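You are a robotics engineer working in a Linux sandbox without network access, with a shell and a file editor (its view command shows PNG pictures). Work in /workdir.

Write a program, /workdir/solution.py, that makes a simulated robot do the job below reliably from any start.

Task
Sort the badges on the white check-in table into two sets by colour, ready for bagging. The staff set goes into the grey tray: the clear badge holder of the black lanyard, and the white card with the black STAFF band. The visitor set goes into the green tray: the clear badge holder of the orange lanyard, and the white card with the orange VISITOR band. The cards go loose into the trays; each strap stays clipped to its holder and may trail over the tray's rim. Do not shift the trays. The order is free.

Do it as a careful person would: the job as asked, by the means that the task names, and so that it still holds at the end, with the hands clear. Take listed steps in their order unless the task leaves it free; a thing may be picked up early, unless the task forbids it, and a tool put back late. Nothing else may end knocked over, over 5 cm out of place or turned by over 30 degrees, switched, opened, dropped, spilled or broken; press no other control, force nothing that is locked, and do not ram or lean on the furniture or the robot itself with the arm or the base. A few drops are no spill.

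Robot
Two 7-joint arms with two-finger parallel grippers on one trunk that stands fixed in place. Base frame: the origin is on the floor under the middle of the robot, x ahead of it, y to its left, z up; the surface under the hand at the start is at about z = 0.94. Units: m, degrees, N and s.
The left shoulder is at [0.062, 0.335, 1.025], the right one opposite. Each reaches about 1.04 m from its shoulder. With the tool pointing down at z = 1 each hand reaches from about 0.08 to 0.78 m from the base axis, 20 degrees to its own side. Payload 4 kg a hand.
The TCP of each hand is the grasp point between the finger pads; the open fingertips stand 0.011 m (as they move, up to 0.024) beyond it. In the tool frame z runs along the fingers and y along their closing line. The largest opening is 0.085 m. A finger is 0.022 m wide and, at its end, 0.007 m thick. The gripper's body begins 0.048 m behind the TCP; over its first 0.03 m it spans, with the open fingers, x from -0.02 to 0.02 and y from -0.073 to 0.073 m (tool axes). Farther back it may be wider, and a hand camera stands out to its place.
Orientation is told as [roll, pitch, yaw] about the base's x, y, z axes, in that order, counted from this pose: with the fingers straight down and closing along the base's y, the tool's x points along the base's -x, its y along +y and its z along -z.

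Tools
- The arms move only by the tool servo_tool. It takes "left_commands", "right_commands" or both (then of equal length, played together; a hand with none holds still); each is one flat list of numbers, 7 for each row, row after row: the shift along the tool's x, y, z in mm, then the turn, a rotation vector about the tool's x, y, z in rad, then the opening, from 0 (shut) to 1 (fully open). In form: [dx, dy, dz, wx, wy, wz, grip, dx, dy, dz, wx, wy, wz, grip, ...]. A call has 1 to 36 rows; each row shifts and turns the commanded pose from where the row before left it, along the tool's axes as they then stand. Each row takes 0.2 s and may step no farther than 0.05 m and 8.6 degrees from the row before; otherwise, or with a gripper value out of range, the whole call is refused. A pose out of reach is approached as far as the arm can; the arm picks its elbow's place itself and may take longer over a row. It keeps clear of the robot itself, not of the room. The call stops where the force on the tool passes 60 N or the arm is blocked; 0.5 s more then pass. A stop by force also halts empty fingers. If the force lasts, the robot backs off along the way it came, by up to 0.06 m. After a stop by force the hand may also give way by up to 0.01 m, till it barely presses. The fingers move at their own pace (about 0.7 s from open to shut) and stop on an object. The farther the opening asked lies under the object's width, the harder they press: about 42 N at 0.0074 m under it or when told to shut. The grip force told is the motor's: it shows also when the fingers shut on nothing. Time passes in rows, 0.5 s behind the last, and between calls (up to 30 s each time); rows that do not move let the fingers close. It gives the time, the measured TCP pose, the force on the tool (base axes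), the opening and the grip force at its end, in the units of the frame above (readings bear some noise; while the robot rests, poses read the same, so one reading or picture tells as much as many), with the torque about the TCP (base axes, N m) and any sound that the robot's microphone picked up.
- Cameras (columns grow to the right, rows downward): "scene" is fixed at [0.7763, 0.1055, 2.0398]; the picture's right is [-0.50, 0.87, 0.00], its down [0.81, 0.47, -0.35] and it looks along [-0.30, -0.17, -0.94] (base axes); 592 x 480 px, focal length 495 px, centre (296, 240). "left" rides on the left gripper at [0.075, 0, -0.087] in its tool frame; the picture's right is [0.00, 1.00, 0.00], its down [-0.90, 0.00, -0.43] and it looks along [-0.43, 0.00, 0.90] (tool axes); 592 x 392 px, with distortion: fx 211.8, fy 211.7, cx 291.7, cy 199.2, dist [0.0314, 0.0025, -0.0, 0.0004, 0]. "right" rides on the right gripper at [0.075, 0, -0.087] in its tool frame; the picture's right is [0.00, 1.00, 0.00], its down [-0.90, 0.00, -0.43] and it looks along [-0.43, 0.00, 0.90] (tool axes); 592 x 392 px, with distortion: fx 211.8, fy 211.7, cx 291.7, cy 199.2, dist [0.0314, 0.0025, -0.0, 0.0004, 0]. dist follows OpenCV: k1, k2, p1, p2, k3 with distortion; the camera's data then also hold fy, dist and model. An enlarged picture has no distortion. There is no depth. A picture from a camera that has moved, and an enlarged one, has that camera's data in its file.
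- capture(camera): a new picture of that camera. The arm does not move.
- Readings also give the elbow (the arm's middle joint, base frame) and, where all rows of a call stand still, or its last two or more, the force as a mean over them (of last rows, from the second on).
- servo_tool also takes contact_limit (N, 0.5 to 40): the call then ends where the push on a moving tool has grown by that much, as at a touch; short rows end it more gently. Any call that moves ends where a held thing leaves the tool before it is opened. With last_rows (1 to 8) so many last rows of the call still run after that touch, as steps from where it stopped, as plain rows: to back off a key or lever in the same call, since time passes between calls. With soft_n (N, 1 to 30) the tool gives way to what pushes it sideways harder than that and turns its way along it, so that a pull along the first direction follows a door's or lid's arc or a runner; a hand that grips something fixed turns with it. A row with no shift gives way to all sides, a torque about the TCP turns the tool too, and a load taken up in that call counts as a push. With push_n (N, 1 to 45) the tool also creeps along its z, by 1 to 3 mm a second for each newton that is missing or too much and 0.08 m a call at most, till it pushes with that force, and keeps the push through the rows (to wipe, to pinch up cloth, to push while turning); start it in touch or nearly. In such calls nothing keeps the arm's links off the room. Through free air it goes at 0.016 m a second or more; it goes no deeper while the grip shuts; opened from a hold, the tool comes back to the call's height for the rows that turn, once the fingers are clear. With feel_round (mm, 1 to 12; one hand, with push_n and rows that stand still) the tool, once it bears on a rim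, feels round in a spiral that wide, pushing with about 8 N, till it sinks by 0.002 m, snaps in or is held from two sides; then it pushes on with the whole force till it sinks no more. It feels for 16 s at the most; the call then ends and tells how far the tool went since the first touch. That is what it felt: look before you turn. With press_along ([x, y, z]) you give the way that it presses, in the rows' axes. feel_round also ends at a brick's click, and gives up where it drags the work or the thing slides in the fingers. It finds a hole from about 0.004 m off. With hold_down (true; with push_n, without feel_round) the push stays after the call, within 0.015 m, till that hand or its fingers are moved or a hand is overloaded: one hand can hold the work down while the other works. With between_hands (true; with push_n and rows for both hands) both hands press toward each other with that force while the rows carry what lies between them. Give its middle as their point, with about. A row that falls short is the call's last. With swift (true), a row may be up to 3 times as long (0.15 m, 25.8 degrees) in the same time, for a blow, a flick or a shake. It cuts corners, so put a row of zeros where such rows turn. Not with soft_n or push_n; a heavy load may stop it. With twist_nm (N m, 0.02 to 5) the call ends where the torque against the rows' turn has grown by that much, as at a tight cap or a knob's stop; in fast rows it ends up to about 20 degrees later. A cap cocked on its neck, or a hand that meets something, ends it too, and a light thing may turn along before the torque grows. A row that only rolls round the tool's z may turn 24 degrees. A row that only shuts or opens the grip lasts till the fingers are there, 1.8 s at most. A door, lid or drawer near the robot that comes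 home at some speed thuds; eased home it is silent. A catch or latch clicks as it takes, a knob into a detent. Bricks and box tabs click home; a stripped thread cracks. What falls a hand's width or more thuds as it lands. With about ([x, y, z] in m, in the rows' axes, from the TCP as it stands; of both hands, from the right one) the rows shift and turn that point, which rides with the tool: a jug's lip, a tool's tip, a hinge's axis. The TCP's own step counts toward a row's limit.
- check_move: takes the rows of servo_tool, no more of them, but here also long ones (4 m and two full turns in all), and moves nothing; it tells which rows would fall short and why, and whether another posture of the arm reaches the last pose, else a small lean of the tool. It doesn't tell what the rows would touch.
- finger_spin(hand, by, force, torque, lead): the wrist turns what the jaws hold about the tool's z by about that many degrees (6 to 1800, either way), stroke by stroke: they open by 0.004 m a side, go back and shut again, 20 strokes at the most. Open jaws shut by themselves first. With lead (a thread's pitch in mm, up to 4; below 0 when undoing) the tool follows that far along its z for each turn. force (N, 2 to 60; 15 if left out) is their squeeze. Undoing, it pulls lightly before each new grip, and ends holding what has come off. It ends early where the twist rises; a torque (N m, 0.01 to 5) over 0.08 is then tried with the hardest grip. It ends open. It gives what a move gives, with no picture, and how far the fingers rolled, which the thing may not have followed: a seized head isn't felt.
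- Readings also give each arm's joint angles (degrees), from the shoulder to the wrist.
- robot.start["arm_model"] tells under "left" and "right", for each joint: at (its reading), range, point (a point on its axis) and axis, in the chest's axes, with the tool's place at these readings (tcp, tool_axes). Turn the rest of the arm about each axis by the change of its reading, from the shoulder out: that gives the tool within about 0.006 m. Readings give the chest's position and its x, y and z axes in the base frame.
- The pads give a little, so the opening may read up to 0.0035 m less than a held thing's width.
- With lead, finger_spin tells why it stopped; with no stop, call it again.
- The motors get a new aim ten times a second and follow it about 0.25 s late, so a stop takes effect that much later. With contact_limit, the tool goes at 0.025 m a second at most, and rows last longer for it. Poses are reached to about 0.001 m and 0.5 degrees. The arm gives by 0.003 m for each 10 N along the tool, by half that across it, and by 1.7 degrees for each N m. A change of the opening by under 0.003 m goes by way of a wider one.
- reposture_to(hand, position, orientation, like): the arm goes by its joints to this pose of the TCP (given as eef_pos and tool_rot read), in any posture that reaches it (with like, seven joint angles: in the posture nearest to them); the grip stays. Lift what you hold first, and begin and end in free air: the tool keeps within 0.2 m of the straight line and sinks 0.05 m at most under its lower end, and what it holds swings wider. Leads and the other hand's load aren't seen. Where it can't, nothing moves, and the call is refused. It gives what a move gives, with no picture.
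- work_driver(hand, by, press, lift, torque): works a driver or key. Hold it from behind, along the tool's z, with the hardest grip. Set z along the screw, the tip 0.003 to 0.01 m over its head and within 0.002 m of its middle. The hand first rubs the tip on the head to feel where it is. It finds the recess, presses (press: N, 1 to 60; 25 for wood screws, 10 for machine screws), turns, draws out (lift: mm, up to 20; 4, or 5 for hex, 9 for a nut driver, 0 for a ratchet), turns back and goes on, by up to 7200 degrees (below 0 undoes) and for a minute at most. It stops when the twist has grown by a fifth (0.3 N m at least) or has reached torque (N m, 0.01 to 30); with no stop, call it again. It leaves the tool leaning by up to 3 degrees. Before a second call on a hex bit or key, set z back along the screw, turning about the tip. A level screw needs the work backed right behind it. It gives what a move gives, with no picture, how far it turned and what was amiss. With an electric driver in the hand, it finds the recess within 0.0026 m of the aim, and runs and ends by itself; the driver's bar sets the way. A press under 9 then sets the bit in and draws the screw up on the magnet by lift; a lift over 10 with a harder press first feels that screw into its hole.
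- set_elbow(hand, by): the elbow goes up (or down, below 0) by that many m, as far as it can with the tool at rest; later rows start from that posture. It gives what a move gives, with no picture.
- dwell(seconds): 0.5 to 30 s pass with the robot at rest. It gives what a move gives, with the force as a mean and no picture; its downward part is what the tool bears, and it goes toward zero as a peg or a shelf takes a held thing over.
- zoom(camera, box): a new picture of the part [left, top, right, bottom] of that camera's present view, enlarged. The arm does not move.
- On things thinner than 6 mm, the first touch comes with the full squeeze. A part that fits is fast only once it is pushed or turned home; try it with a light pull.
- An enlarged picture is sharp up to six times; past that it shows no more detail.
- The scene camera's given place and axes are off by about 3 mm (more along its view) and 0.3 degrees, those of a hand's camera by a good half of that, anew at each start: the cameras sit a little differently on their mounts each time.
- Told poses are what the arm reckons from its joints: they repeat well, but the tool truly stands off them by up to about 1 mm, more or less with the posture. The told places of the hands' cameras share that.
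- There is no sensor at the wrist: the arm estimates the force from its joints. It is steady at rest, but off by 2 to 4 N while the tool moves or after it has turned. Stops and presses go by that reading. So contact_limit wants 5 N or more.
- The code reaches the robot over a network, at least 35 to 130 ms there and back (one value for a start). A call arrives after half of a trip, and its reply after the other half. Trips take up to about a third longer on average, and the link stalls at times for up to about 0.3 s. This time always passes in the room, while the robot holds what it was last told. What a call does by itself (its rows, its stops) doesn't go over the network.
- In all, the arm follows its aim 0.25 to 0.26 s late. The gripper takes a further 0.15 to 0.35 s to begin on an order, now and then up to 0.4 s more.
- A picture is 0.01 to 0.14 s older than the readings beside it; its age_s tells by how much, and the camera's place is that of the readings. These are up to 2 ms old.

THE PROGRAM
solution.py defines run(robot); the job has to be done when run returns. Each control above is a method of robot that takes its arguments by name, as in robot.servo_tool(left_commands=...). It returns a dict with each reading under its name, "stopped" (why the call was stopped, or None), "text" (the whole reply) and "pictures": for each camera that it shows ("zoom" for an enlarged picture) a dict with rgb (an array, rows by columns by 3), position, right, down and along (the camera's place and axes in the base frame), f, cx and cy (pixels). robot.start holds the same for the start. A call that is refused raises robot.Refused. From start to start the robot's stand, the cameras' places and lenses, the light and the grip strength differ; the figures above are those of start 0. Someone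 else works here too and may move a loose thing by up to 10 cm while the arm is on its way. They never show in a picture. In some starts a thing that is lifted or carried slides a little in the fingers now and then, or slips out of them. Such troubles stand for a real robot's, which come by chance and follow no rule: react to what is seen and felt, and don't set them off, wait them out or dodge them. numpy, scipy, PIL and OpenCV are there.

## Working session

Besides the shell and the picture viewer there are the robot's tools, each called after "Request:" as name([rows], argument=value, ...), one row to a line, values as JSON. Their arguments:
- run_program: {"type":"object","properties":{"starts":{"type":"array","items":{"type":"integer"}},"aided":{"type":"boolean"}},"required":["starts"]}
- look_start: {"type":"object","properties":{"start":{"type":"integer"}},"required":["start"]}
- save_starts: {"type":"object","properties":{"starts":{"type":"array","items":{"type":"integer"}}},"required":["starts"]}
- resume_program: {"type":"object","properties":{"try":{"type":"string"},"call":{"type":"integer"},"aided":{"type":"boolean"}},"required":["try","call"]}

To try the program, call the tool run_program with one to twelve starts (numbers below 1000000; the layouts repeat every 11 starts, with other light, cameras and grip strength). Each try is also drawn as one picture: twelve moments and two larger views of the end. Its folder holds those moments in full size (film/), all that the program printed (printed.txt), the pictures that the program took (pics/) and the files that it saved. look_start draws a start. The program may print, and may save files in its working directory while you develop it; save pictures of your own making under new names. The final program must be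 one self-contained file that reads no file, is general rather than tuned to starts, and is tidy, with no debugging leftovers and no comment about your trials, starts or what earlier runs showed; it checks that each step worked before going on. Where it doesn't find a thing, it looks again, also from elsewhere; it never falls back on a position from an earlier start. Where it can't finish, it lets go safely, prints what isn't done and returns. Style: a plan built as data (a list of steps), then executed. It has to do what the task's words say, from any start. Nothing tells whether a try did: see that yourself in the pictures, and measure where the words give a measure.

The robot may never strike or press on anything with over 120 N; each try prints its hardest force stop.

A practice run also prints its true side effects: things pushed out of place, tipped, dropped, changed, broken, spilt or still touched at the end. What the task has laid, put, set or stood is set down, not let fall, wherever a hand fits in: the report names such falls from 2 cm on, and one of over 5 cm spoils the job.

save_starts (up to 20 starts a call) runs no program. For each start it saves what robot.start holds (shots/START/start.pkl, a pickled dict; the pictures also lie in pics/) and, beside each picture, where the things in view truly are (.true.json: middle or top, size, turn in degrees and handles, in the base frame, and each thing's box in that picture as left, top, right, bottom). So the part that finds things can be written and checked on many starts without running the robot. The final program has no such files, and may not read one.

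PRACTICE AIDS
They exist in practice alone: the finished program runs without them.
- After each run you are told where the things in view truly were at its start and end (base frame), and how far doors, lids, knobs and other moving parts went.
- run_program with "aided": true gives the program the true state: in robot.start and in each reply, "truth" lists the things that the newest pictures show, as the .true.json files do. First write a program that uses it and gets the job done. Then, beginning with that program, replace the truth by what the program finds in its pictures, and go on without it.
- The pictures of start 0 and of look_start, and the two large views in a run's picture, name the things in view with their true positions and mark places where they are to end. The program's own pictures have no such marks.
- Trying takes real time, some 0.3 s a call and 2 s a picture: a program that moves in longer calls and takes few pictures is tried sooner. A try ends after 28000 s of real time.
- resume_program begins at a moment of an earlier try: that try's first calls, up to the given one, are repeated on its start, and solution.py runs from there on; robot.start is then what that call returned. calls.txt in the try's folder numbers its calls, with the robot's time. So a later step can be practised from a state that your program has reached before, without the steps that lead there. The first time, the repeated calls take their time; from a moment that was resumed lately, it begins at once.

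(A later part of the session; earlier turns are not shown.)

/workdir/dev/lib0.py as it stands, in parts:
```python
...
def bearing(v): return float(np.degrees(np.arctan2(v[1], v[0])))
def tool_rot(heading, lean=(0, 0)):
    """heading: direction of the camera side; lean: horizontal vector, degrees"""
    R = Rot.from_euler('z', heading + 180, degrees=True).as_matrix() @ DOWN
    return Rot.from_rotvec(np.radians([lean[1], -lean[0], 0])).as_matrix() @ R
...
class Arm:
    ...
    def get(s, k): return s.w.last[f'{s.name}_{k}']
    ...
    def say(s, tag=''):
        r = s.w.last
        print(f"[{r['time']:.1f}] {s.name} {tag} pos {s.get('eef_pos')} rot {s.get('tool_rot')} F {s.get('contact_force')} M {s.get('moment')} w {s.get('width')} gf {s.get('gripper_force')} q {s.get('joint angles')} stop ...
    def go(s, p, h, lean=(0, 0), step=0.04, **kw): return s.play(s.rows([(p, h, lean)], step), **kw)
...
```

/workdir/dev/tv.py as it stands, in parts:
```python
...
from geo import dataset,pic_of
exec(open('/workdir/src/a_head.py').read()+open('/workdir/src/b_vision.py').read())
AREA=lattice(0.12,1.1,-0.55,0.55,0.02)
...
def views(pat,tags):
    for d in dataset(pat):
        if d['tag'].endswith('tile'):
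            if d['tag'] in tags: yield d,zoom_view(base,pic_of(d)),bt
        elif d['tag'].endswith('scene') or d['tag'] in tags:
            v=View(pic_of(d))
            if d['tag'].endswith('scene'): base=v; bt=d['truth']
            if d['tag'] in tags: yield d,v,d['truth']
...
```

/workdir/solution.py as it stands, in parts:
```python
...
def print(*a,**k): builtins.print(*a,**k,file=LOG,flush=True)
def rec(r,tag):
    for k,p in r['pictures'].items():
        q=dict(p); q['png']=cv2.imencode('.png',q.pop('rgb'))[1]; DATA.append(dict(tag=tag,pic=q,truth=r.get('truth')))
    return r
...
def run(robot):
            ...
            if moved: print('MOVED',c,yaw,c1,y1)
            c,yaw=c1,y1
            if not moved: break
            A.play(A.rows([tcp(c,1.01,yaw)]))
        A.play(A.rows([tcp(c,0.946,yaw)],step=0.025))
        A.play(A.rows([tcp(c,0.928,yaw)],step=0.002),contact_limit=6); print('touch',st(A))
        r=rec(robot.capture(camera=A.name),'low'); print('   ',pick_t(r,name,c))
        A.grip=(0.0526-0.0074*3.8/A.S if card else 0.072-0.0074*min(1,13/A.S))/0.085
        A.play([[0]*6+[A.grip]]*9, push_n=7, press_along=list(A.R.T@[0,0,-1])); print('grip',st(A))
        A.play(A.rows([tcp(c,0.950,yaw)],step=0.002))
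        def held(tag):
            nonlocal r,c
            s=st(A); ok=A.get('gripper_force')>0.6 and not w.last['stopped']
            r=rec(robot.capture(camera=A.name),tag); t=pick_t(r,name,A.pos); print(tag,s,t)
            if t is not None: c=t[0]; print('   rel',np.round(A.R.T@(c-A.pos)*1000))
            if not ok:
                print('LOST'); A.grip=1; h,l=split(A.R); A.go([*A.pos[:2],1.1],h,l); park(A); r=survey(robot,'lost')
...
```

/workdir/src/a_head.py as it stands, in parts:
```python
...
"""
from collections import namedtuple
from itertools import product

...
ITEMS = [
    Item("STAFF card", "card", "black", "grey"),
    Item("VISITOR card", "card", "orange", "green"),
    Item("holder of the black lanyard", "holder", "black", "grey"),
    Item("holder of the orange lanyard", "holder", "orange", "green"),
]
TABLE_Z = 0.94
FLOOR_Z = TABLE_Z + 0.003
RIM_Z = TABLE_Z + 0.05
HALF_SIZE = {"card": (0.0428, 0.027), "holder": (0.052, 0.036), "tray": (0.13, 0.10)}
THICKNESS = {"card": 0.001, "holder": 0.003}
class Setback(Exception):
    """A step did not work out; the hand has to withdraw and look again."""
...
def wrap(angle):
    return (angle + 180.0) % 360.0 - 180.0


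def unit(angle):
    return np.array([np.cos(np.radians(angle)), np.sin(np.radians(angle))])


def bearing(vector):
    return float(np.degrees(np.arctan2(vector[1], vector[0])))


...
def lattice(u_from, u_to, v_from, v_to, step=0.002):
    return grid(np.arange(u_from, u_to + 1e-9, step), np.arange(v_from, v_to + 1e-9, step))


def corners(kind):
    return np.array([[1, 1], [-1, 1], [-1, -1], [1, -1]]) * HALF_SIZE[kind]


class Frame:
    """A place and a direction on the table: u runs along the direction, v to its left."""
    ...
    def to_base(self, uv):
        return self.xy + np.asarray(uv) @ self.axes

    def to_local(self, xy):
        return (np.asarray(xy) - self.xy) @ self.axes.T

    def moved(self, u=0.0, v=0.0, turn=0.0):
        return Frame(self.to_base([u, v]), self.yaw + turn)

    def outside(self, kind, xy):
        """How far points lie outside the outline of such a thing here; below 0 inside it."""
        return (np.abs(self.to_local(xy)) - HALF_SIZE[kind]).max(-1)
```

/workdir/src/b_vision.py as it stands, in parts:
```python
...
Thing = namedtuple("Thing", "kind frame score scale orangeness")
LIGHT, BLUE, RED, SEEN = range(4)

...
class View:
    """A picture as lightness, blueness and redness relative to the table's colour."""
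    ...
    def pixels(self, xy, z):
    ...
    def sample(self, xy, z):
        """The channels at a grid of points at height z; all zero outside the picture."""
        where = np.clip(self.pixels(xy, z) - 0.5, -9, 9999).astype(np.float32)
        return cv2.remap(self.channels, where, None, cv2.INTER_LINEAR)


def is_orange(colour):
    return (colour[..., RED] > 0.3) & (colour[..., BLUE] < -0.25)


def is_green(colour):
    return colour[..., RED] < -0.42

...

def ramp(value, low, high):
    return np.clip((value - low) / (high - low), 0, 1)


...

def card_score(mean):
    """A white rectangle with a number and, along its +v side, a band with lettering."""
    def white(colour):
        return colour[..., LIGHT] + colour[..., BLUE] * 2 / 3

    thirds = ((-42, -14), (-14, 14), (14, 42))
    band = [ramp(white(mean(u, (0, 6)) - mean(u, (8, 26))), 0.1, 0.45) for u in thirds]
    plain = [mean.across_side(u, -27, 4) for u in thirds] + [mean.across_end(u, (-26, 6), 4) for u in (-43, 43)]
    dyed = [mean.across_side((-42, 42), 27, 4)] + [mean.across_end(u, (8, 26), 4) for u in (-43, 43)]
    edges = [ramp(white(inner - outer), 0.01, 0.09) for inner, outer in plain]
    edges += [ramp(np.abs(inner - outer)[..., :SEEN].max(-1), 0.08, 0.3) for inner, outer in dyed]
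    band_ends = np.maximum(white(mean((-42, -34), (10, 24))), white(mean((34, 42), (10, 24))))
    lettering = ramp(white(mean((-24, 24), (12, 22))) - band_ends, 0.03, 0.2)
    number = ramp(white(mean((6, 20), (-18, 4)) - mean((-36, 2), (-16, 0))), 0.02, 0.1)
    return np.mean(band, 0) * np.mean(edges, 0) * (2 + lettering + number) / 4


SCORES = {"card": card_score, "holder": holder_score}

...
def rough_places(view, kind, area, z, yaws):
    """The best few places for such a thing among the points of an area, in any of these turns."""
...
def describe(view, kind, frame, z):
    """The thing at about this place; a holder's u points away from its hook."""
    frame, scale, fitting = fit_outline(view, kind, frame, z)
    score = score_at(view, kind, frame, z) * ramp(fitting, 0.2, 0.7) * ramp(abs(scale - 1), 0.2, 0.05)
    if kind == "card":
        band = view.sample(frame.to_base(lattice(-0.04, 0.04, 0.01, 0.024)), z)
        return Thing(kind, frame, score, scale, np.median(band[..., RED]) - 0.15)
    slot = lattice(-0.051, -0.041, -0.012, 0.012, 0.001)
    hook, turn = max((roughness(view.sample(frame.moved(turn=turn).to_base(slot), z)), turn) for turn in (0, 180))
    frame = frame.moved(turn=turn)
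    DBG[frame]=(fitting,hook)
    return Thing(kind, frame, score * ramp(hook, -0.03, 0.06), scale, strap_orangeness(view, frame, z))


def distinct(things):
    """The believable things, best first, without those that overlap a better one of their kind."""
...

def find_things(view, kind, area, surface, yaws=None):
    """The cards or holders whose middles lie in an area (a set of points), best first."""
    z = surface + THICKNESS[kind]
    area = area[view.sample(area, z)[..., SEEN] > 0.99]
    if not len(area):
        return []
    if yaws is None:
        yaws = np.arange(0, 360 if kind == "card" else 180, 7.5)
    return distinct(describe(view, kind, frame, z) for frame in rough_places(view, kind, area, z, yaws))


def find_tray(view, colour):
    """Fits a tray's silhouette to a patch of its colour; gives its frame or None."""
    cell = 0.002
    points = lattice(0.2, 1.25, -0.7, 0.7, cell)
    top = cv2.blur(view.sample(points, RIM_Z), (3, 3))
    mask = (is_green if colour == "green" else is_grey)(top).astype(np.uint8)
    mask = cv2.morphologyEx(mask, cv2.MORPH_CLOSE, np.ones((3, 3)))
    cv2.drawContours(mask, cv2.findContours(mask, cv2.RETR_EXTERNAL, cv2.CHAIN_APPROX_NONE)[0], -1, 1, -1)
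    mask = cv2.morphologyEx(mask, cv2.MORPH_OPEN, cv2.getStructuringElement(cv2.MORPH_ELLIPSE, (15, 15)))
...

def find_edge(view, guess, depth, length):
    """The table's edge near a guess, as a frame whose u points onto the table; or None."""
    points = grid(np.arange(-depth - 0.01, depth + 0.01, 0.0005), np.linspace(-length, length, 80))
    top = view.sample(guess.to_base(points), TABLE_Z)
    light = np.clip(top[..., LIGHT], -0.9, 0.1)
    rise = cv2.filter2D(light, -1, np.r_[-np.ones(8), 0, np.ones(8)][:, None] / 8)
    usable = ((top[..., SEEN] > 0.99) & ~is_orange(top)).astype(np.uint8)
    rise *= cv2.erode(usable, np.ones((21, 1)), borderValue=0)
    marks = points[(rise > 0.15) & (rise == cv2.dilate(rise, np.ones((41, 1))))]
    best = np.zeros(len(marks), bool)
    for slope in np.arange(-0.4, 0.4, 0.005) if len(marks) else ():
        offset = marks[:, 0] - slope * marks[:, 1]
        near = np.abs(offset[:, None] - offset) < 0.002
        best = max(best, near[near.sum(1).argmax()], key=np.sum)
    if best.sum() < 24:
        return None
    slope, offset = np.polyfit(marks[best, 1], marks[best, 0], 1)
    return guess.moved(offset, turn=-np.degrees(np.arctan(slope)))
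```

```bash
cd /workdir && python3 - <<'E'
s=open('src/b_vision.py').read()
s=s.replace("    DBG[frame]=(fitting,hook)\n","")
s=s.replace('''        return cv2.remap(self.channels, where, None, cv2.INTER_LINEAR)
''','''        return cv2.remap(self.channels, where, None, cv2.INTER_LINEAR)

    def expose_like(self, other, area):
        """Evens out the difference in exposure to another view, over a grid of points."""
        mine, theirs = self.sample(area, TABLE_Z), other.sample(area, TABLE_Z)
        shared = np.minimum(mine, theirs)[..., SEEN] > 0.99
        bright = shared & (theirs[..., LIGHT] >= np.median(theirs[shared, LIGHT]))
        self.channels[..., :SEEN] += np.median((theirs - mine)[bright, :SEEN], 0)
''')
a=s.index('def find_things'); b=s.index('def find_tray')
s=s[:a]+'''def find_things(view, kind, area, yaws=None):
    """The cards or holders whose middles lie in an area (a list of points), best first."""
    z = TABLE_Z + THICKNESS[kind]
    if yaws is None:
        yaws = np.arange(0, 360 if kind == "card" else 180, 7.5)
    return distinct(describe(view, kind, frame, z) for frame in rough_places(view, kind, area, z, yaws))


def find_near(view, kind, frame):
    """The exact place of a thing that lies at about this frame, facing the same way; or None."""
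    area = frame.to_base(lattice(-0.01, 0.01, -0.01, 0.01, 0.01)).reshape(-1, 2)
    yaws = [frame.yaw + end + turn for end in (0, 180) for turn in (-14, -7, 0, 7, 14)]
    for thing in find_things(view, kind, area, yaws):
        return thing.frame.moved(turn=180 * (abs(wrap(thing.frame.yaw - frame.yaw)) > 90))
    return None


def card_shift(view, frame, z):
    """How far along u a held card sits from this frame, by its band, which shows even in shade."""
    patch = view.sample(frame.to_base(lattice(-0.08, 0.08, -0.016, 0.016, 0.001)), z)
    white = whiteness(patch)
    contrast = ramp(np.abs(white[:, 3:] - white[:, :-3]), 0.1, 0.3) * (patch[..., SEEN].min(1) > 0.99)[:, None]
    fit = np.array([np.correlate(line, np.r_[-np.ones(6), np.ones(85), -np.ones(6)]) for line in contrast.T]).max(0)
    return (fit.argmax() - len(fit) // 2) / 1000 if fit.max() > 60 else None


'''+s[b:]
s=s.replace('''    def white(colour):
        return colour[..., LIGHT] + colour[..., BLUE] * 2 / 3

''','')
import re
a=s.index('def card_score'); b=s.index('SCORES =')
s=s[:a]+s[a:b].replace('white(','whiteness(')+s[b:]
s=s.replace('''def ramp(''','''def whiteness(colour):
    return colour[..., LIGHT] + colour[..., BLUE] * 2 / 3


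def ramp(''')
s=s.replace('''def find_edge(view, guess, depth, length):
    """The table's edge near a guess, as a frame whose u points onto the table; or None."""''','''def find_edge(view, guess, depth, length, z=TABLE_Z):
    """A straight edge near a guess, as a frame whose u points from dark to light; or None."""''')
s=s.replace("top = view.sample(guess.to_base(points), TABLE_Z)","top = view.sample(guess.to_base(points), z)")
s=s.replace("np.ones((41, 1))","np.ones((121, 1))")
s=s.rstrip()+'''


def find_rim(view, tray, half, hand):
    """Corrects a tray's frame by the far wall and the side walls, seen from a hand above it."""
    ahead = tray.to_local(hand)[0] + 0.045
    walls = [(tray.moved(half[0]), 0.07)] + [(tray.moved(ahead, side * half[1], side * 90), 0.02) for side in (-1, 1)]
    normals, shifts = [], []
    for guess, length in walls:
        edge = find_edge(view, guess, 0.025, length, RIM_Z)
        if edge and abs(wrap(edge.yaw - guess.yaw)) < 6:
            normals.append(guess.axes[0])
            shifts.append(guess.to_local(edge.xy)[0])
    if len(shifts) < 2:
        return None
    shift = np.linalg.lstsq(normals, shifts, rcond=0.01)[0]
    return Frame(tray.xy + shift, tray.yaw) if np.abs(normals @ shift - shifts).max() < 0.006 else None


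'''
open('src/b_vision.py','w').write(s)
E
cat > src/c_arm.py <<'E'
# ---------------------------------------------------------------- arms

DOWN = np.diag([-1.0, 1.0, -1.0])
FULL_OPENING = 0.085
FULL_SQUEEZE = 0.0074
FINGER_HALF = 0.011
WRIST_TO_TCP = 0.31
WRIST_REACH = (0.265, 0.722)
MOST_TWIST = 165
MOST_ROWS = 36


def tip_reach(opening):
    """How far the fingertips stand beyond the TCP."""
    return np.interp(opening, [0, 0.054, 0.072, FULL_OPENING], [0.024, 0.0202, 0.016, 0.011])


class Pose:
    """A tool pose. The camera's side faces the heading, and the fingers slant that way by the pitch."""

    def __init__(self, position, heading, pitch):
        self.position, self.heading, self.pitch = np.array(position, float), heading, pitch
        self.rotation = Rotation.from_euler("yz", [pitch, heading + 180], degrees=True).as_matrix() @ DOWN

    def at_height(self, z):
        return Pose([*self.position[:2], z], self.heading, self.pitch)

    def hand_points(self, opening):
        """Points on the outside of the fingers and of the gripper's body."""
        z = np.arange(tip_reach(opening), -0.16, -0.005)
        x = np.interp(z, [-0.085, -0.075, -0.04, -0.02], [0.042, 0.02, 0.02, FINGER_HALF])
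        y = np.interp(z, [-0.1, -0.078, -0.04, -0.015, 0], [0.042, 0.073, 0.073, opening / 2 + 0.012, opening / 2 + 0.007])
        ring = [np.c_[a * x, b * y, z] for a, b in product((-1, 1), (-1, 0, 1))]
        return self.position + np.vstack(ring) @ self.rotation.T


class Arm:
    def __init__(self, robot, name):
        self.robot, self.name, self.side = robot, name, 1 if name == "left" else -1
        self.shoulder = np.add(robot.start["chest position"], robot.start["arm_model"][name]["point"][1])
        self.reply, self.opening, self.strength, self.parked = robot.start, FULL_OPENING, None, False

    def read(self, reading):
        return self.reply[f"{self.name}_{reading}"]

    @property
    def rotation(self):
        return Rotation.from_euler("xyz", self.read("tool_rot"), degrees=True).as_matrix() @ DOWN

    @property
    def pose(self):
        front = self.rotation[:, 0]
        return Pose(self.read("eef_pos"), bearing(front), np.degrees(np.arcsin(front[2])))

    def wrist(self, pose):
        return pose.position - WRIST_TO_TCP * pose.rotation[:, 2] - self.shoulder

    def twist(self, pose):
        """About how far the last joint is turned from the middle of its range."""
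        return wrap(pose.heading - bearing(self.wrist(pose)))

    def along(self, way, step, turn):
        """Poses along a way, turning so that the last joint never passes its stop."""
        for start, end in zip(way, way[1:]):
            first, last = (np.r_[pose.position, bearing(self.wrist(pose)) + self.twist(pose), pose.pitch]
                           for pose in (start, end))
            change = last - first
            count = int(np.ceil(max(np.linalg.norm(change[:3]) / step, np.abs(change[3:]).sum() / turn, 1)))
            for values in np.linspace(first, last, count + 1)[1:]:
                yield Pose(values[:3], *values[3:])

    def rows(self, way, step, turn=7.5):
        rows, position, rotation = [], self.pose.position, self.rotation
        for pose in self.along([self.pose, *way], step, turn):
            rows.append([*1000 * rotation.T @ (pose.position - position),
                         *Rotation.from_matrix(rotation.T @ pose.rotation).as_rotvec()])
            position, rotation = pose.position, pose.rotation
        return rows

    def commands(self, rows):
        return {f"{self.name}_commands": [float(value) for row in rows for value in (*row, self.opening / FULL_OPENING)]}

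    def play(self, rows, **options):
        """Gives the reason if the rows were stopped."""
        self.parked = False
        for first in range(0, len(rows), MOST_ROWS):
            self.reply = self.robot.servo_tool(**self.commands(rows[first:first + MOST_ROWS]), **options)
            if self.reply["stopped"]:
                return self.reply["stopped"]
        return None

    def can_follow(self, way):
        for pose in self.along([way[0], *way], 0.03, 15):
            if not WRIST_REACH[0] < np.linalg.norm(self.wrist(pose)) < WRIST_REACH[1] or abs(self.twist(pose)) > MOST_TWIST:
                return False
        answer = self.robot.check_move(**self.commands(self.rows(way, 0.15, 45)[:MOST_ROWS]))
        return f"{self.name} hand would fall short" not in answer

    def move(self, *way, step=0.04):
        stopped = self.play(self.rows(way, step))
        if stopped or np.linalg.norm(self.pose.position - way[-1].position) > 0.008:
            raise Setback(stopped or f"the {self.name} hand fell short")

    def lower(self, pose):
        """Goes down gently until it touches; gives how far above the pose it ended."""
        for _ in range(2):
            if self.pose.position[2] > pose.position[2] + 0.012:
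                self.play(self.rows([pose.at_height(pose.position[2] + 0.008)], 0.005), contact_limit=8)
            self.play(self.rows([pose.at_height(pose.position[2] - 0.001)], 0.002), contact_limit=6)
            if self.pose.position[2] < pose.position[2] + 0.003:
                break
        return self.pose.position[2] - pose.position[2]

    def set_jaws(self, opening, push=None):
        """With a push, the fingertips stay pressed on the surface while they move."""
        self.opening = float(np.clip(opening, 0, FULL_OPENING))
        options = {"push_n": push, "press_along": (-self.rotation[2]).tolist()} if push else {}
        for _ in range(2):
            if not self.play(np.zeros((9 if push else 5, 6)), **options):
                break

    def squeeze(self, width, force, push=None):
        self.set_jaws(width - FULL_SQUEEZE * min(1, force / self.strength), push)

    def holds(self, kind):
        return (abs(self.read("width") - 2 * HALF_SIZE[kind][1]) < 0.004
                and self.read("width") > self.opening and self.read("gripper_force") > 0.9)

    def measure_strength(self):
        self.opening = 0
        self.play(np.zeros((8, 6)))
        self.strength = max(self.read("gripper_force"), 8)
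        self.set_jaws(FULL_OPENING)

    def park(self):
        """Takes the hand up and out to the side, clear of the scene camera's view."""
        if self.parked:
            return
        if self.pose.position[2] < 1.1:
            self.play(self.rows([self.pose.at_height(1.07)], 0.02))
            inward = (self.shoulder - self.pose.position) * [0.15, 0.15, 0] * (np.linalg.norm(self.wrist(self.pose)) > 0.6)
            self.play(self.rows([Pose(self.pose.position + inward, self.pose.heading, self.pose.pitch).at_height(1.13)], 0.04))
        self.reply = self.robot.reposture_to(
            hand=self.name, position=[0.28, 0.61 * self.side, 1.15], orientation=[0, 0, wrap(180 + 50 * self.side)],
            like=[-50, 5, 0, 80, 0, 95, 0])
        self.parked = True


E
cat > src/d_job.py <<'E'
# ---------------------------------------------------------------- grips and ways

SURVEY_AREA = lattice(0.12, 1.06, -0.56, 0.56, 0.02)
LOOKOUTS = ((0.23, 10), (0.35, 25), (0.5, 25), (0.62, 35))
APPROACH_Z = TABLE_Z + 0.14
HOVER_Z = TABLE_Z + 0.07
CARRY_Z = TABLE_Z + 0.033
SKIM_Z = TABLE_Z + 0.014
CROSSING_Z = {"card": RIM_Z + 0.015, "holder": RIM_Z + 0.04}
PITCHES = (25, 20, 30, 17, 35, 38)
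OPENING = {"card": 0.066, "holder": FULL_OPENING}
HELD_WIDTH = {"card": 0.0526, "holder": 0.072}
TIP_FORCES = {"card": (3.6, 3.0, 4.2, 3.4), "holder": (13, 10)}
EDGE_FORCE = 10
EDGE_INSET, EDGE_BEHIND, EDGE_DEPTH = 0.015, 0.036, 0.006
SLOTS = {"lengthwise": {"card": (0.063, 0), "holder": (-0.034, 0)},
         "crosswise": {"card": (0.01, 0.038), "holder": (0.008, -0.034)}}


class Grip(namedtuple("Grip", "arm kind pitch behind depth")):
    """Fingers on a thing's long sides, their low corners so far behind its middle and so deep under it."""

    def pose(self, frame, z):
        """The tool's pose with the thing at this frame and the low corners at height z."""
        reach, (cos, sin) = tip_reach(2 * HALF_SIZE[self.kind][1]), unit(self.pitch)
        xy = frame.to_base([FINGER_HALF * cos - reach * sin - self.behind, 0])
        return Pose([*xy, z + reach * cos + FINGER_HALF * sin], frame.yaw, self.pitch)


class Berth:
    """A thing's place in a tray, entered from the side that faces the arm."""

    def __init__(self, tray, grip):
        outward = bearing(tray.xy - grip.arm.shoulder[:2])
        turn = min((0, 90, 180, 270), key=lambda turn: abs(wrap(tray.yaw + turn - outward)))
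        crosswise = turn % 180 != 0
        self.grip, self.tray = grip, tray.moved(turn=turn)
        self.half = HALF_SIZE["tray"][::-1] if crosswise else HALF_SIZE["tray"]
        self.offset = SLOTS["crosswise" if crosswise else "lengthwise"][grip.kind]

    @property
    def slot(self):
        return self.tray.moved(*self.offset)

    @property
    def gate(self):
        """Where the thing is still just short of the near wall."""
        return self.tray.moved(-self.half[0] - HALF_SIZE[self.grip.kind][0] - 0.025, self.offset[1])

    def way_from(self, frame, trays):
        """Low over the table as long as no tray is near, so that a slip does no harm; then over the rim."""
        pose, high, ramp_foot = self.grip.pose, CROSSING_Z[self.grip.kind], self.gate.moved(-0.05)
        line = np.linspace(frame.xy, ramp_foot.xy, 30)
        if all(tray.outside("tray", line).min() > 0.095 for tray in trays):
            return [pose(frame, CARRY_Z), pose(ramp_foot, CARRY_Z), pose(self.gate, high), pose(self.slot, high)]
        return [pose(frame, high), pose(self.slot, high)]


# ---------------------------------------------------------------- what is where

class Table:
    """The places of the trays, the table's near edge and the items, as last seen."""

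    def __init__(self, robot, arms):
        self.robot, self.arms = robot, arms
        self.scene, self.edge, self.trays, self.items = None, None, {}, {}
        self.delivered = set()

    def capture(self, camera, rows=None):
        picture = self.robot.capture(camera=camera)["pictures"][camera]
        return View({**picture, "rgb": picture["rgb"][:rows]})

    def things_in(self, camera, whole):
        """Searches a camera's view in enlarged, overlapping tiles."""
        size = np.array(whole.channels.shape[1::-1])
        tiles = np.clip(np.round(whole.pixels(SURVEY_AREA, TABLE_Z) / size * 4), 1, 3)
        wanted = whole.sample(SURVEY_AREA, TABLE_Z)[..., SEEN] > 0.99
        if self.edge:
            wanted &= self.edge.to_local(SURVEY_AREA)[..., 0] > -0.01
        things = []
        for tile in np.unique(tiles[wanted], axis=0):
            box = [int(end) for end in (*size * (tile - 1) / 4, *size * (tile + 1) / 4)]
            view = View(self.robot.zoom(camera=camera, box=box)["pictures"]["zoom"], whole.table)
            view.expose_like(whole, SURVEY_AREA)
            for kind in SCORES:
                things += find_things(view, kind, SURVEY_AREA[wanted & (tiles == tile).all(-1)])
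        return distinct(things)

    def identify(self, thing):
        """Goes by colour, except in a tray that has been served: its wall may hide a strap."""
        for item in self.delivered:
            if item.kind == thing.kind == "holder" and self.trays[item.tray].outside("tray", thing.frame.xy) < 0:
                return item
        colour = "orange" if thing.orangeness > 0 else "black"
        return next(item for item in ITEMS if (item.kind, item.colour) == (thing.kind, colour))

    def survey(self, item):
        """Looks with the scene camera, then with the hands until the item, the trays and the edge are found."""
        self.scene, self.items = self.capture("scene"), {}
        self.edge = find_edge(self.scene, Frame([0.3, 0], 0), 0.2, 0.4) or self.edge
        self.note_trays(self.scene)
        self.note_items("scene", self.scene)
        for arm in self.arms:
            for x, pitch in LOOKOUTS:
                if item in self.items and self.edge and len(self.trays) == 2:
                    break
                arm.move(Pose([x, 0.2 * arm.side, TABLE_Z + 0.29], 0, pitch))
                view = self.capture(arm.name, rows=ROWS_ABOVE_FINGERS)
                self.edge = self.edge or find_edge(view, Frame([0.3, view.eye[1]], 0), 0.15, 0.25)
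                self.note_trays(view)
                self.note_items(arm.name, view)
            arm.park()

    def note_trays(self, view):
        for colour in {item.tray for item in ITEMS}:
            tray = find_tray(view, colour)
            if tray:
                self.trays[colour] = tray

    def note_items(self, camera, view):
        for thing in self.things_in(camera, view):
            self.items.setdefault(self.identify(thing), thing.frame)

    def in_tray(self, item):
        return (item in self.items and item.tray in self.trays
                and self.trays[item.tray].outside("tray", self.items[item].to_base(corners(item.kind))).max() < 0.002)

    def juts_out(self, card):
        """Whether both fingers find room beyond the table's edge at this card's rear end."""
        fingers = card.to_base([[-EDGE_BEHIND, side * OPENING["card"] / 2] for side in (-1, 1)])
        return self.edge.to_local(fingers)[:, 0].max() < -0.013

    def has_room(self, grip, frame):
        """Whether a fingertip lands on the table there and the hand stays off the trays' walls."""
        hand = grip.pose(frame, TABLE_Z).hand_points(OPENING[grip.kind])
        tips, low = hand[hand[:, 2] < TABLE_Z + 0.012, :2], hand[hand[:, 2] < RIM_Z + 0.005, :2]
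        return ((grip.depth or self.edge.to_local(tips)[:, 0].max() > 0.025)
                and all((np.sign(tray.outside("tray", frame.xy)) * tray.outside("tray", low)).min() > 0.01
                        for tray in self.trays.values()))

    def free_edge_spots(self, item):
        """Bare places along the edge, those nearest to the item first."""
        frame = self.items[item]
        for shift in sorted(np.arange(-0.3, 0.31, 0.02), key=abs):
            spot = self.edge.moved(v=self.edge.to_local(frame.xy)[1] + shift)
            room = spot.to_base(lattice(0.01, 0.095, -0.055, 0.055, 0.005))
            colour = self.scene.sample(room, TABLE_Z)
            taken = (colour[..., LIGHT] < -0.7) | is_orange(colour) | (colour[..., SEEN] < 0.99)
            for other, place in self.items.items():
                taken |= place.outside(other.kind, room) < 0.005
            if not taken[frame.outside(item.kind, room) > 0.006].any():
                yield spot


# ---------------------------------------------------------------- the steps

class Job:
    """The steps of the plan. Each one checks its outcome and raises Setback if that is amiss."""

    def __init__(self, robot):
        self.arms = [Arm(robot, "left"), Arm(robot, "right")]
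        self.table = Table(robot, self.arms)
        self.grip, self.berth, self.way_back = None, None, []
        self.fresh, self.done, self.setbacks = False, set(), Counter()

    def prepare(self, _):
        for arm in self.arms:
            arm.measure_strength()
            arm.park()

    def locate(self, item):
        if not self.fresh or item not in self.table.items:
            for arm in self.arms:
                arm.park()
            self.table.survey(item)
        self.fresh = self.table.in_tray(item) or (item in self.done and item not in self.table.items)
        if self.fresh:
            self.done.add(item)
            return
        self.done.discard(item)
        if item not in self.table.items or item.tray not in self.table.trays or not self.table.edge:
            raise Setback("it, its tray or the table's edge is nowhere to be seen")

    def lay_at_edge(self, item):
        """Lays a card so that its rear end juts out; without a place for that it stays where it is."""
        card = self.table.items[item]
        if any(map(self.table.juts_out, (card, card.moved(turn=180)))) or self.setbacks[item] >= MOST_SETBACKS - 2:
            return
        grip, frame, spot = next(self.ways_to_edge(item), (None, None, None))
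        if not grip:
            return
        arm = grip.arm
        arm.opening = OPENING["card"]
        arm.move(grip.pose(spot, APPROACH_Z), grip.pose(spot.moved(-0.02), HOVER_Z + 0.02))
        spot = find_edge(self.table.capture(arm.name, ROWS_ABOVE_FINGERS), spot, 0.025, 0.1)
        if not spot or abs(wrap(spot.yaw - self.table.edge.yaw)) > 4:
            raise Setback("the hand's camera does not show the table's edge")
        self.table.edge = spot
        frame = self.take(grip, frame)
        short = spot.moved(EDGE_INSET + 0.03)
        self.convey(grip.pose(frame, SKIM_Z), grip.pose(short, SKIM_Z))
        shift = card_shift(self.table.capture(arm.name), short, SKIM_Z + THICKNESS["card"])
        if shift is None:
            raise Setback("it does not sit well between the fingers")
        rest = spot.moved(EDGE_INSET - shift)
        self.convey(grip.pose(rest, TABLE_Z + 0.005), step=0.01)
        arm.lower(grip.pose(rest, TABLE_Z))
        self.release()
        self.table.items[item] = spot.moved(EDGE_INSET)

    def pick_up(self, item):
        grip, frame = next(self.ways_to_tray(item, self.table.items[item]), (None, None))
        if not grip:
            raise Setback("no hand has the room and the reach to take it to its tray")
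        if grip.arm.parked:
            for arm in self.arms:
                arm.park()
            grip.arm.move(grip.pose(frame, APPROACH_Z))
        self.table.items[item] = self.take(grip, frame)

    def carry(self, item):
        """Brings the item over its place, where the hand's camera checks how the tray stands."""
        grip, frame, before = self.grip, self.table.items[item], None
        for _ in range(3):
            self.table.note_trays(self.table.capture("scene"))
            tray = self.table.trays[item.tray]
            self.berth = berth = Berth(tray, grip)
            way = berth.way_from(frame, self.table.trays.values())
            self.convey(*way)
            self.way_back = way[-2::-1][:2]
            seen = find_rim(self.table.capture(grip.arm.name), berth.tray, berth.half, grip.arm.pose.position[:2])
            if seen or (before and np.linalg.norm(tray.xy - before.xy) < 0.006):
                berth.tray = seen or berth.tray
                self.table.trays[item.tray] = Frame(berth.tray.xy, tray.yaw)
                self.convey(grip.pose(berth.slot, CROSSING_Z[item.kind]))
                return
            frame, before = berth.gate.moved(-0.06), tray
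            self.convey(grip.pose(frame, CROSSING_Z[item.kind]))
            self.way_back = []
        raise Setback("its tray is not where it was seen")

    def lay_down(self, item):
        if self.grip.arm.lower(self.grip.pose(self.berth.slot, FLOOR_Z)) > 0.012:
            raise Setback("the hand was stopped above the tray's floor")
        self.release()
        self.table.delivered.add(item)

    def confirm(self, item):
        arm = self.berth.grip.arm
        arm.move(self.berth.grip.pose(self.berth.slot, HOVER_Z + 0.01), step=0.02)
        frame = find_near(self.table.capture(arm.name), item.kind, self.berth.slot)
        self.table.items = {item: frame} if frame else {}
        if not self.table.in_tray(item):
            raise Setback("it does not show where it was laid")
        self.done.add(item)

    def withdraw(self, _=None):
        """Sets down whatever is still held and takes the hands clear."""
        self.fresh = False
        if self.grip:
            arm = self.grip.arm
            if self.way_back and arm.holds(self.grip.kind):
                arm.play(arm.rows(self.way_back, 0.02))
            if arm.holds(self.grip.kind):
                arm.lower(arm.pose.at_height(self.grip.pose(Frame([0, 0], 0), TABLE_Z).position[2]))
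            self.release()
        for arm in self.arms:
            arm.park()

    # parts that several steps share

    def grips_on(self, kind, frame):
        """Grips that have room at a thing, each with its frame turned to the hand's heading; best first."""
        options = []
        holds = [(0, 0), (0.02, 0), (-0.02, 0)] + [(EDGE_BEHIND, EDGE_DEPTH)] * (kind == "card")
        for arm, turn, pitch, (behind, depth) in product(self.arms, (0, 180), PITCHES, holds):
            grip, end = Grip(arm, kind, pitch, behind, depth), frame.moved(turn=turn)
            if (not depth or self.table.juts_out(end)) and self.table.has_room(grip, end):
                awkward = turn if kind == "holder" else abs(arm.twist(grip.pose(end, TABLE_Z))) > 105
                options.append(((-depth, awkward, abs(behind), PITCHES.index(pitch)), grip, end))
        return [option[1:] for option in sorted(options, key=lambda option: option[0])]

    def ways_to_tray(self, item, place):
        for grip, frame in self.grips_on(item.kind, place):
            onward = Berth(self.table.trays[item.tray], grip).way_from(frame, self.table.trays.values())
            if grip.arm.can_follow([grip.pose(frame, HOVER_Z), grip.pose(frame, TABLE_Z - 0.01), *onward]):
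                yield grip, frame

    def ways_to_edge(self, item):
        """Fingertip grips and spots at the edge from which the same arm can go on to the tray."""
        grips = self.grips_on("card", self.table.items[item])
        for spot in self.table.free_edge_spots(item):
            later, _ = next(self.ways_to_tray(item, spot.moved(EDGE_INSET - 0.012)), (None, None))
            for grip, frame in grips if later and later.depth else ():
                way = [grip.pose(frame, HOVER_Z), grip.pose(frame, TABLE_Z - 0.01), grip.pose(spot, TABLE_Z)]
                if grip.arm is later.arm and grip.arm.can_follow(way):
                    yield grip, frame, spot

    def take(self, grip, frame):
        """Aims with the hand's camera, grips and lifts a little; gives the place that it lifted from."""
        arm, kind = grip.arm, grip.kind
        arm.opening = OPENING[kind]
        for force in (EDGE_FORCE,) if grip.depth else TIP_FORCES[kind]:
            arm.move(grip.pose(frame, HOVER_Z))
            frame = find_near(self.table.capture(arm.name), kind, frame)
            if not frame:
                raise Setback("it is no longer where it was seen")
            if all(tray.outside("tray", frame.xy) > 0.1 for tray in self.table.trays.values()):
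                arm.move(grip.pose(frame, TABLE_Z + 0.03), grip.pose(frame, TABLE_Z + 0.008), step=0.02)
            else:
                arm.move(grip.pose(frame, HOVER_Z))
            gap = arm.lower(grip.pose(frame, TABLE_Z - (grip.depth or 0.012)))
            if gap > (0.003 if grip.depth else 0.019):
                raise Setback("the fingers met something on their way down")
            self.grip, self.way_back = grip, []
            arm.squeeze(HELD_WIDTH[kind], force, push=None if grip.depth else 7)
            if not arm.play(arm.rows([grip.pose(frame, TABLE_Z + 0.012)], 0.002)) and arm.holds(kind):
                return frame
            self.release()
        raise Setback("the fingers got no hold of it")

    def convey(self, *way, step=0.025):
        self.grip.arm.move(*way, step=step)
        if not self.grip.arm.holds(self.grip.kind):
            raise Setback("it slipped from the fingers")

    def release(self):
        arm, kind, self.grip = self.grip.arm, self.grip.kind, None
        arm.set_jaws(OPENING[kind] - 0.002)
        arm.play(arm.rows([arm.pose.at_height(arm.pose.position[2] + 0.02)], 0.01))


# ---------------------------------------------------------------- the plan

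MOST_SETBACKS = 7
Step = namedtuple("Step", "action item")
ROUTINES = {
    "card": (Job.locate, Job.lay_at_edge, Job.pick_up, Job.carry, Job.lay_down, Job.confirm),
    "holder": (Job.locate, Job.pick_up, Job.carry, Job.lay_down, Job.confirm),
}


def steps_for(item):
    return [Step(action, item) for action in ROUTINES[item.kind]]


def build_plan():
    """The cards go first, before any strap trails across them. The second round checks and mends."""
    sorting = [step for item in ITEMS for step in steps_for(item)]
    return [Step(Job.prepare, None), *sorting, *sorting, Step(Job.withdraw, None)]


def run(robot):
    job, plan = Job(robot), build_plan()
    while plan:
        action, item = plan.pop(0)
        if job.setbacks[item] >= MOST_SETBACKS or (item in job.done and action is not Job.locate):
            continue
        try:
            action(job, item)
        except (Setback, robot.Refused) as setback:
            print(f"{item.name if item else 'arms'}, {action.__name__}: {setback}")
            job.withdraw()
            if item:
                job.setbacks[item] += 1
                plan = steps_for(item) + list(dropwhile(lambda step: step.item == item, plan))
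    for item in ITEMS:
        if item not in job.done:
            print(f"Not done: the {item.name} is not in the {item.tray} tray.")
E
sed -i 's/from collections import namedtuple/from collections import Counter, namedtuple/; s/from itertools import product/from itertools import dropwhile, product/' src/a_head.py
sed -i 's/^LIGHT, BLUE, RED, SEEN = range(4)/&\nROWS_ABOVE_FINGERS = 215/' src/b_vision.py
cat > dev/harness.py <<'E'


_run = run
def run(robot):
    import time, sys
    log = open('log.txt', 'w')
    def say(*a): print(*a, file=log, flush=True)
    def show(v):
        if isinstance(v, Frame): return f"F({v.xy[0]:.4f},{v.xy[1]:.4f},{v.yaw:.1f})"
        if isinstance(v, Thing): return f"{v.kind}{show(v.frame)} s{v.score:.2f} k{v.scale:.2f} o{v.orangeness:.2f}"
        if isinstance(v, list): return ' | '.join(map(show, v))
        return str(v)
    def spy(f):
        def g(*a, **k):
            r = f(*a, **k); say('     ', f.__name__, [show(x) for x in a if isinstance(x, (Frame, str))], '->', show(r)); return r
        return g
    for n in ('find_near', 'card_shift', 'find_tray', 'find_edge', 'find_rim'): globals()[n] = spy(globals()[n])
    Table.things_in = spy(Table.things_in)
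    class Proxy:
        n = 0
        def __getattr__(s, name):
            f = getattr(robot, name)
            if name in ('start', 'Refused'): return f
            def call(**k):
                r = f(**k); s.n += 1
                fr, names = sys._getframe(1), []
                while fr and fr.f_code.co_name != 'run': names.append(fr.f_code.co_name); fr = fr.f_back
                tag = f"{s.n} " + '>'.join(n for n in names[::-1] if n != 'play')
                h = k.get('hand') or ('left' if 'left_commands' in k else 'right')
                if name in ('servo_tool', 'reposture_to'):
                    say(tag, h[0], f"t{r['time']} p{r[h+'_eef_pos']} r{r[h+'_tool_rot']} F{r[h+'_contact_force']} w{r[h+'_width']} g{r[h+'_gripper_force']} q{np.round(r[h+'_joint angles']).astype(int).tolist()}", (r['stopped'] or '')[:110])
                elif name == 'check_move': say(tag, h[0], str(r.get(h + ' hand would fall short', 'ok'))[:200])
                elif name == 'capture': say(tag, k['camera'], [(t['name'][:6], t['centre'], t['yaw'], t['tilt']) for t in r.get('truth', []) if any(w in t['name'] for w in ('card', 'holder', 'tray'))] or '')
                return r
            return call
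    _run(Proxy()); say('cpu', time.process_time())
E
cat > build.sh <<'E'
#!/bin/sh
cd /workdir; cat src/a_head.py src/b_vision.py src/c_arm.py src/d_job.py $@ > solution.py; python3 -c "import solution" && wc -l solution.py
E
chmod +x build.sh; ./build.sh dev/harness.py; python3 - <<'E'
import sys; sys.path.insert(0,'/workdir'); sys.path.insert(0,'/workdir/dev')
from solution import *
import lib0
print(np.abs(Pose([0,0,0],37,25).rotation-lib0.tool_rot(37,25*unit(37))).max())
E
```

```text
959 solution.py
2.220446049250313e-16
```

```bash
cd /workdir && cat > dev/tr.py <<'E'
import sys; sys.path.insert(0,'/workdir/dev')
from tv import *
rng=np.random.default_rng(0); o1=[];o2=[];o3=[]
for d,v,tr in views('runs/009*/data.pkl',['lift','low','over','hover']):
    T=[t for t in tr if 'card' in t['name'] or 'holder' in t['name']]
    if not T: continue
    t=min(T,key=lambda t:np.linalg.norm(np.array(t['centre'])-v.eye)); h=bearing(v.picture['right'])+90
    c=np.array(t['centre'])
    if d['tag'] in('lift','low') and 'card' in t['name']:
        e=rng.uniform(-.02,.02); s=card_shift(v,Frame(c[:2],h).moved(-e),c[2]+rng.uniform(-.003,.003)); o1.append(None if s is None else round((s-e)*1000))
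    if d['tag']=='over':
        t2=min([t for t in tr if 'tray' in t['name']],key=lambda t:np.linalg.norm(np.array(t['centre'])-c)); half=(0.13,0.1) if 'ret' in t2['name'] else (0.1,0.13)
        f=find_rim(v,Frame(np.array(t2['centre'][:2])+rng.uniform(-.015,.015,2),0),half,c[:2]); o2.append((d['id'][9:],f and np.round((f.xy-t2['centre'][:2])*1000).astype(int).tolist()))
    if d['tag']=='hover':
        f=find_near(v,'card' if 'card' in t['name'] else 'holder',Frame(c[:2]+rng.uniform(-.015,.015,2),h)); o3.append(f and round(np.linalg.norm(f.xy-c[:2])*1000))
print(o1);print(o2);print(o3)
E
python3 dev/tr.py
```

```text
[-1, -2, 0, 1, 2, 3, -5, -4, 1, 1, 0, 0, 0, -1, 1, 0, 1, 2, 0, 0, -1, -1, 1, -1, -1, -1, -1, 0, 1, 0, -2, -1, -1, 0, -1, 0, -1, 0]
[('10:12', [-3, -1]), ('10:23', [0, 2]), ('10:34', [0, 1]), ('10:45', [-3, -1]), ('11:12', [4, 0]), ('11:23', [0, -2]), ('11:34', [-2, 0]), ('11:45', [6, 1]), ('4:12', [-1, 1]), ('4:23', [-4, -2]), ('4:34', [-3, -5]), ('4:45', [-3, 0]), ('5:12', [-1, 3]), ('5:23', [2, -1]), ('5:34', [1, 0]), ('5:45', [-2, 2]), ('6:12', [1, -2]), ('6:23', [0, 0]), ('6:33', None), ('6:44', None), ('6:54', None), ('6:64', None), ('6:75', [2, -1]), ('7:21', [-2, 0]), ('7:32', [-3, -1]), ('7:43', [-3, -2]), ('7:54', [-2, 0]), ('8:12', [-1, -2]), ('8:23', [-2, 0]), ('8:34', [-2, 0]), ('8:45', [0, -2]), ('9:12', [-1, -2]), ('9:32', [-1, -2]), ('9:43', [-1, -2]), ('9:54', [0, -1])]
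[2, 3, 3, 1, 1, 3, 3, 0, 1, 2, 4, 1, 2, 1, 1, 1, 1, 1, 0, 1, 1, 2, 0, 1, 1, 1, 1, 1, 2, 3, 2, 1, 2, 1, 1, 3, 2]
```

Request:
run_program(starts=[0,4,5], aided=true)

```text
start 0: the program ran to its end; ended at 314 s after 199 calls; force stops 0; side effects: none; picture: runs/010_start0/film.png
truly, at the start (base frame, m): long black lanyard's badge holder middle [0.476, -0.29, 0.942], turned -81.0 degrees; packed tray middle [0.77, -0.17, 0.965], turned 0.0 degrees; orange lanyard's badge holder middle [0.235, -0.03, 0.942], turned -180.0 degrees; returns tray middle [0.68, 0.17, 0.965], turned -90.0 degrees; access card middle [0.29, 0.1, 0.94], turned -90.0 degrees; access card middle [0.29, 0.22, 0.94], turned -90.0 degrees; orange lanyard middle [0.288, -0.139, 0.945], its own corners [[0.291, -0.094, 0.941], [0.31, -0.088, 0.943], [0.292, -0.094, 0.943], [0.31, -0.087, 0.941]], 76% lying open; tape crimp middle [0.296, -0.076, 0.943], turned to 8.8 degrees (shut -170.0, open 170.0); swivel ring middle [0.289, -0.058, 0.944], turned to -0.0 degrees (shut 0.0, open 360.0); tape crimp middle [0.469, -0.197, 0.942], turned to -5.9 degrees (shut -170.0, open 170.0); swivel ring middle [0.469, -0.216, 0.943], turned to -0.0 degrees (shut 0.0, open 360.0); snap hook middle [0.283, -0.038, 0.943], turned to -71.0 degrees (shut -76.0, open 75.0); snap hook middle [0.469, -0.237, 0.943], turned to -9.3 degrees (shut -75.0, open 75.0); long black lanyard middle [0.576, -0.088, 0.943], its own corners [[0.479, -0.181, 0.941], [0.479, -0.181, 0.943], [0.459, -0.181, 0.943], [0.459, -0.181, 0.941]], 61% lying open
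truly, at the end (base frame, m): long black lanyard's badge holder middle [0.78, -0.202, 0.945], turned 1.0 degrees; packed tray middle [0.77, -0.17, 0.965], turned 0.0 degrees; orange lanyard's badge holder middle [0.645, 0.171, 0.945], turned 1.0 degrees; returns tray middle [0.681, 0.171, 0.965], turned -90.0 degrees; access card middle [0.782, -0.132, 0.943], turned 180.0 degrees; access card middle [0.745, 0.171, 0.944], turned 180.0 degrees; check-in sign middle [0.67, 0.497, 0.961], turned -88.0 degrees
truly, parts that move: tape crimp turns from -170 (shut) to 170 (open) degrees: 8.8 at the start, 8.8 to 8.8 on the way, 8.8 at the end; swivel ring turns from 0 (shut) to 360 (open) degrees: -0 at the start, -0 to -0 on the way, -0 at the end; tape crimp turns from -170 (shut) to 170 (open) degrees: -5.9 at the start, -5.9 to -5.9 on the way, -5.9 at the end; swivel ring turns from 0 (shut) to 360 (open) degrees: -0 at the start, -0 to -0 on the way, -0 at the end; snap hook turns from -76 (shut) to 75 (open) degrees: -71 at the start, -71 to -71 on the way, -71 at the end; snap hook turns from -75 (shut) to 75 (open) degrees: -9.3 at the start, -9.3 to -9.3 on the way, -9.3 at the end; snap hook turns from -76 (shut) to 75 (open) degrees: -71 at the start, -72.8 to -71 on the way, -72.3 at the end; tape crimp turns from -170 (shut) to 170 (open) degrees: -5.9 at the start, -89.9 to 26.4 on the way, 26.4 at the end

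start 4: the program ran to its end; ended at 416 s after 276 calls; force stops 0; side effects: none; picture: runs/010_start4/film.png
truly, at the start (base frame, m): long black lanyard's badge holder middle [0.475, -0.34, 0.942], turned -81.0 degrees; packed tray middle [0.77, -0.22, 0.965], turned 0.0 degrees; orange lanyard's badge holder middle [0.235, -0.08, 0.942], turned -180.0 degrees; returns tray middle [0.68, 0.12, 0.965], turned -90.0 degrees; access card middle [0.29, 0.05, 0.94], turned -90.0 degrees; access card middle [0.29, 0.17, 0.94], turned -90.0 degrees; tape crimp middle [0.469, -0.247, 0.942], turned to -5.9 degrees (shut -170.0, open 170.0); swivel ring middle [0.469, -0.266, 0.943], turned to -0.0 degrees (shut 0.0, open 360.0); snap hook middle [0.468, -0.287, 0.943], turned to -9.3 degrees (shut -75.0, open 75.0); orange lanyard middle [0.288, -0.189, 0.945], its own corners [[0.291, -0.144, 0.941], [0.31, -0.138, 0.943], [0.292, -0.144, 0.943], [0.31, -0.137, 0.941]], 76% lying open; tape crimp middle [0.296, -0.126, 0.943], turned to 8.8 degrees (shut -170.0, open 170.0); swivel ring middle [0.289, -0.108, 0.944], turned to -0.0 degrees (shut 0.0, open 360.0); snap hook middle [0.283, -0.088, 0.943], turned to -71.0 degrees (shut -76.0, open 75.0); long black lanyard middle [0.576, -0.138, 0.943], its own corners [[0.479, -0.231, 0.941], [0.479, -0.231, 0.943], [0.459, -0.231, 0.943], [0.459, -0.231, 0.941]], 61% lying open
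truly, at the end (base frame, m): long black lanyard's badge holder middle [0.546, -0.253, 0.962], turned -1.0 degrees; packed tray middle [0.744, -0.221, 0.965], turned -4.0 degrees; orange lanyard's badge holder middle [0.643, 0.12, 0.945], turned -1.0 degrees; returns tray middle [0.681, 0.12, 0.965], turned -90.0 degrees; access card middle [0.757, -0.185, 0.943], turned 177.0 degrees; access card middle [0.742, 0.12, 0.944], turned 0.0 degrees
truly, parts that move: tape crimp turns from -170 (shut) to 170 (open) degrees: -5.9 at the start, -5.9 to -5.9 on the way, -5.9 at the end; swivel ring turns from 0 (shut) to 360 (open) degrees: -0 at the start, -0 to -0 on the way, -0 at the end; snap hook turns from -75 (shut) to 75 (open) degrees: -9.3 at the start, -9.3 to -9.3 on the way, -9.3 at the end; tape crimp turns from -170 (shut) to 170 (open) degrees: 8.8 at the start, 8.8 to 9 on the way, 9 at the end; swivel ring turns from 0 (shut) to 360 (open) degrees: -0 at the start, -0 to -0 on the way, -0 at the end; snap hook turns from -76 (shut) to 75 (open) degrees: -71 at the start, -71 to -70.8 on the way, -70.8 at the end; snap hook turns from -75 (shut) to 75 (open) degrees: -9.3 at the start, -24.6 to 1.4 on the way, -12.9 at the end; swivel ring turns from 0 (shut) to 360 (open) degrees: -0 at the start, -1.9 to 180 on the way, 180 at the end
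holder of the black lanyard, lay_down: the hand was stopped above the tray's floor
holder of the black lanyard, pick_up: it is no longer where it was seen
holder of the black lanyard, pick_up: it is no longer where it was seen
holder of the black lanyard, pick_up: it is no longer where it was seen
holder of the black lanyard, pick_up: it is no longer where it was seen
holder of the black lanyard, pick_up: it is no longer where it was seen
holder of the black lanyard, pick_up: it is no longer where it was seen
Not done: the holder of the black lanyard is not in the grey tray.

start 5: the program ran to its end; ended at 287 s after 175 calls; force stops 0; side effects: none; picture: runs/010_start5/film.png
truly, at the start (base frame, m): long black lanyard's badge holder middle [0.575, -0.24, 0.942], turned -81.0 degrees; packed tray middle [0.87, -0.12, 0.965], turned 0.0 degrees; orange lanyard's badge holder middle [0.335, 0.02, 0.942], turned -180.0 degrees; returns tray middle [0.78, 0.22, 0.965], turned -90.0 degrees; access card middle [0.39, 0.15, 0.94], turned -90.0 degrees; access card middle [0.39, 0.27, 0.94], turned -90.0 degrees; orange lanyard middle [0.388, -0.089, 0.945], its own corners [[0.391, -0.044, 0.941], [0.41, -0.038, 0.943], [0.392, -0.044, 0.943], [0.41, -0.038, 0.941]], 76% lying open; tape crimp middle [0.396, -0.026, 0.943], turned to 8.8 degrees (shut -170.0, open 170.0); swivel ring middle [0.389, -0.008, 0.944], turned to -0.0 degrees (shut 0.0, open 360.0); snap hook middle [0.383, 0.012, 0.943], turned to -71.0 degrees (shut -76.0, open 75.0); tape crimp middle [0.569, -0.147, 0.942], turned to -5.9 degrees (shut -170.0, open 170.0); swivel ring middle [0.569, -0.166, 0.943], turned to -0.0 degrees (shut 0.0, open 360.0); snap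 hook middle [0.568, -0.187, 0.943], turned to -9.3 degrees (shut -75.0, open 75.0); long black lanyard middle [0.676, -0.038, 0.943], its own corners [[0.579, -0.131, 0.941], [0.579, -0.131, 0.943], [0.559, -0.131, 0.943], [0.559, -0.131, 0.941]], 61% lying open
truly, at the end (base frame, m): long black lanyard's badge holder middle [0.88, -0.153, 0.945], turned 0.0 degrees; packed tray middle [0.87, -0.12, 0.965], turned 0.0 degrees; orange lanyard's badge holder middle [0.746, 0.223, 0.945], turned 0.0 degrees; returns tray middle [0.78, 0.22, 0.965], turned -90.0 degrees; access card middle [0.879, -0.082, 0.943], turned -179.0 degrees; access card middle [0.843, 0.222, 0.944], turned -1.0 degrees
truly, parts that move: tape crimp turns from -170 (shut) to 170 (open) degrees: 8.8 at the start, 8.8 to 8.8 on the way, 8.8 at the end; swivel ring turns from 0 (shut) to 360 (open) degrees: -0 at the start, -0 to -0 on the way, -0 at the end; snap hook turns from -76 (shut) to 75 (open) degrees: -71 at the start, -71 to -71 on the way, -71 at the end; tape crimp turns from -170 (shut) to 170 (open) degrees: -5.9 at the start, -5.9 to -5.8 on the way, -5.8 at the end; swivel ring turns from 0 (shut) to 360 (open) degrees: -0 at the start, -0 to -0 on the way, -0 at the end; snap hook turns from -75 (shut) to 75 (open) degrees: -9.3 at the start, -9.3 to -9.3 on the way, -9.3 at the end; snap hook turns from -76 (shut) to 75 (open) degrees: -71 at the start, -71 to 9.8 on the way, 9.8 at the end; swivel ring turns from 0 (shut) to 360 (open) degrees: -0 at the start, -6.5 to 180 on the way, 180 at the end
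```

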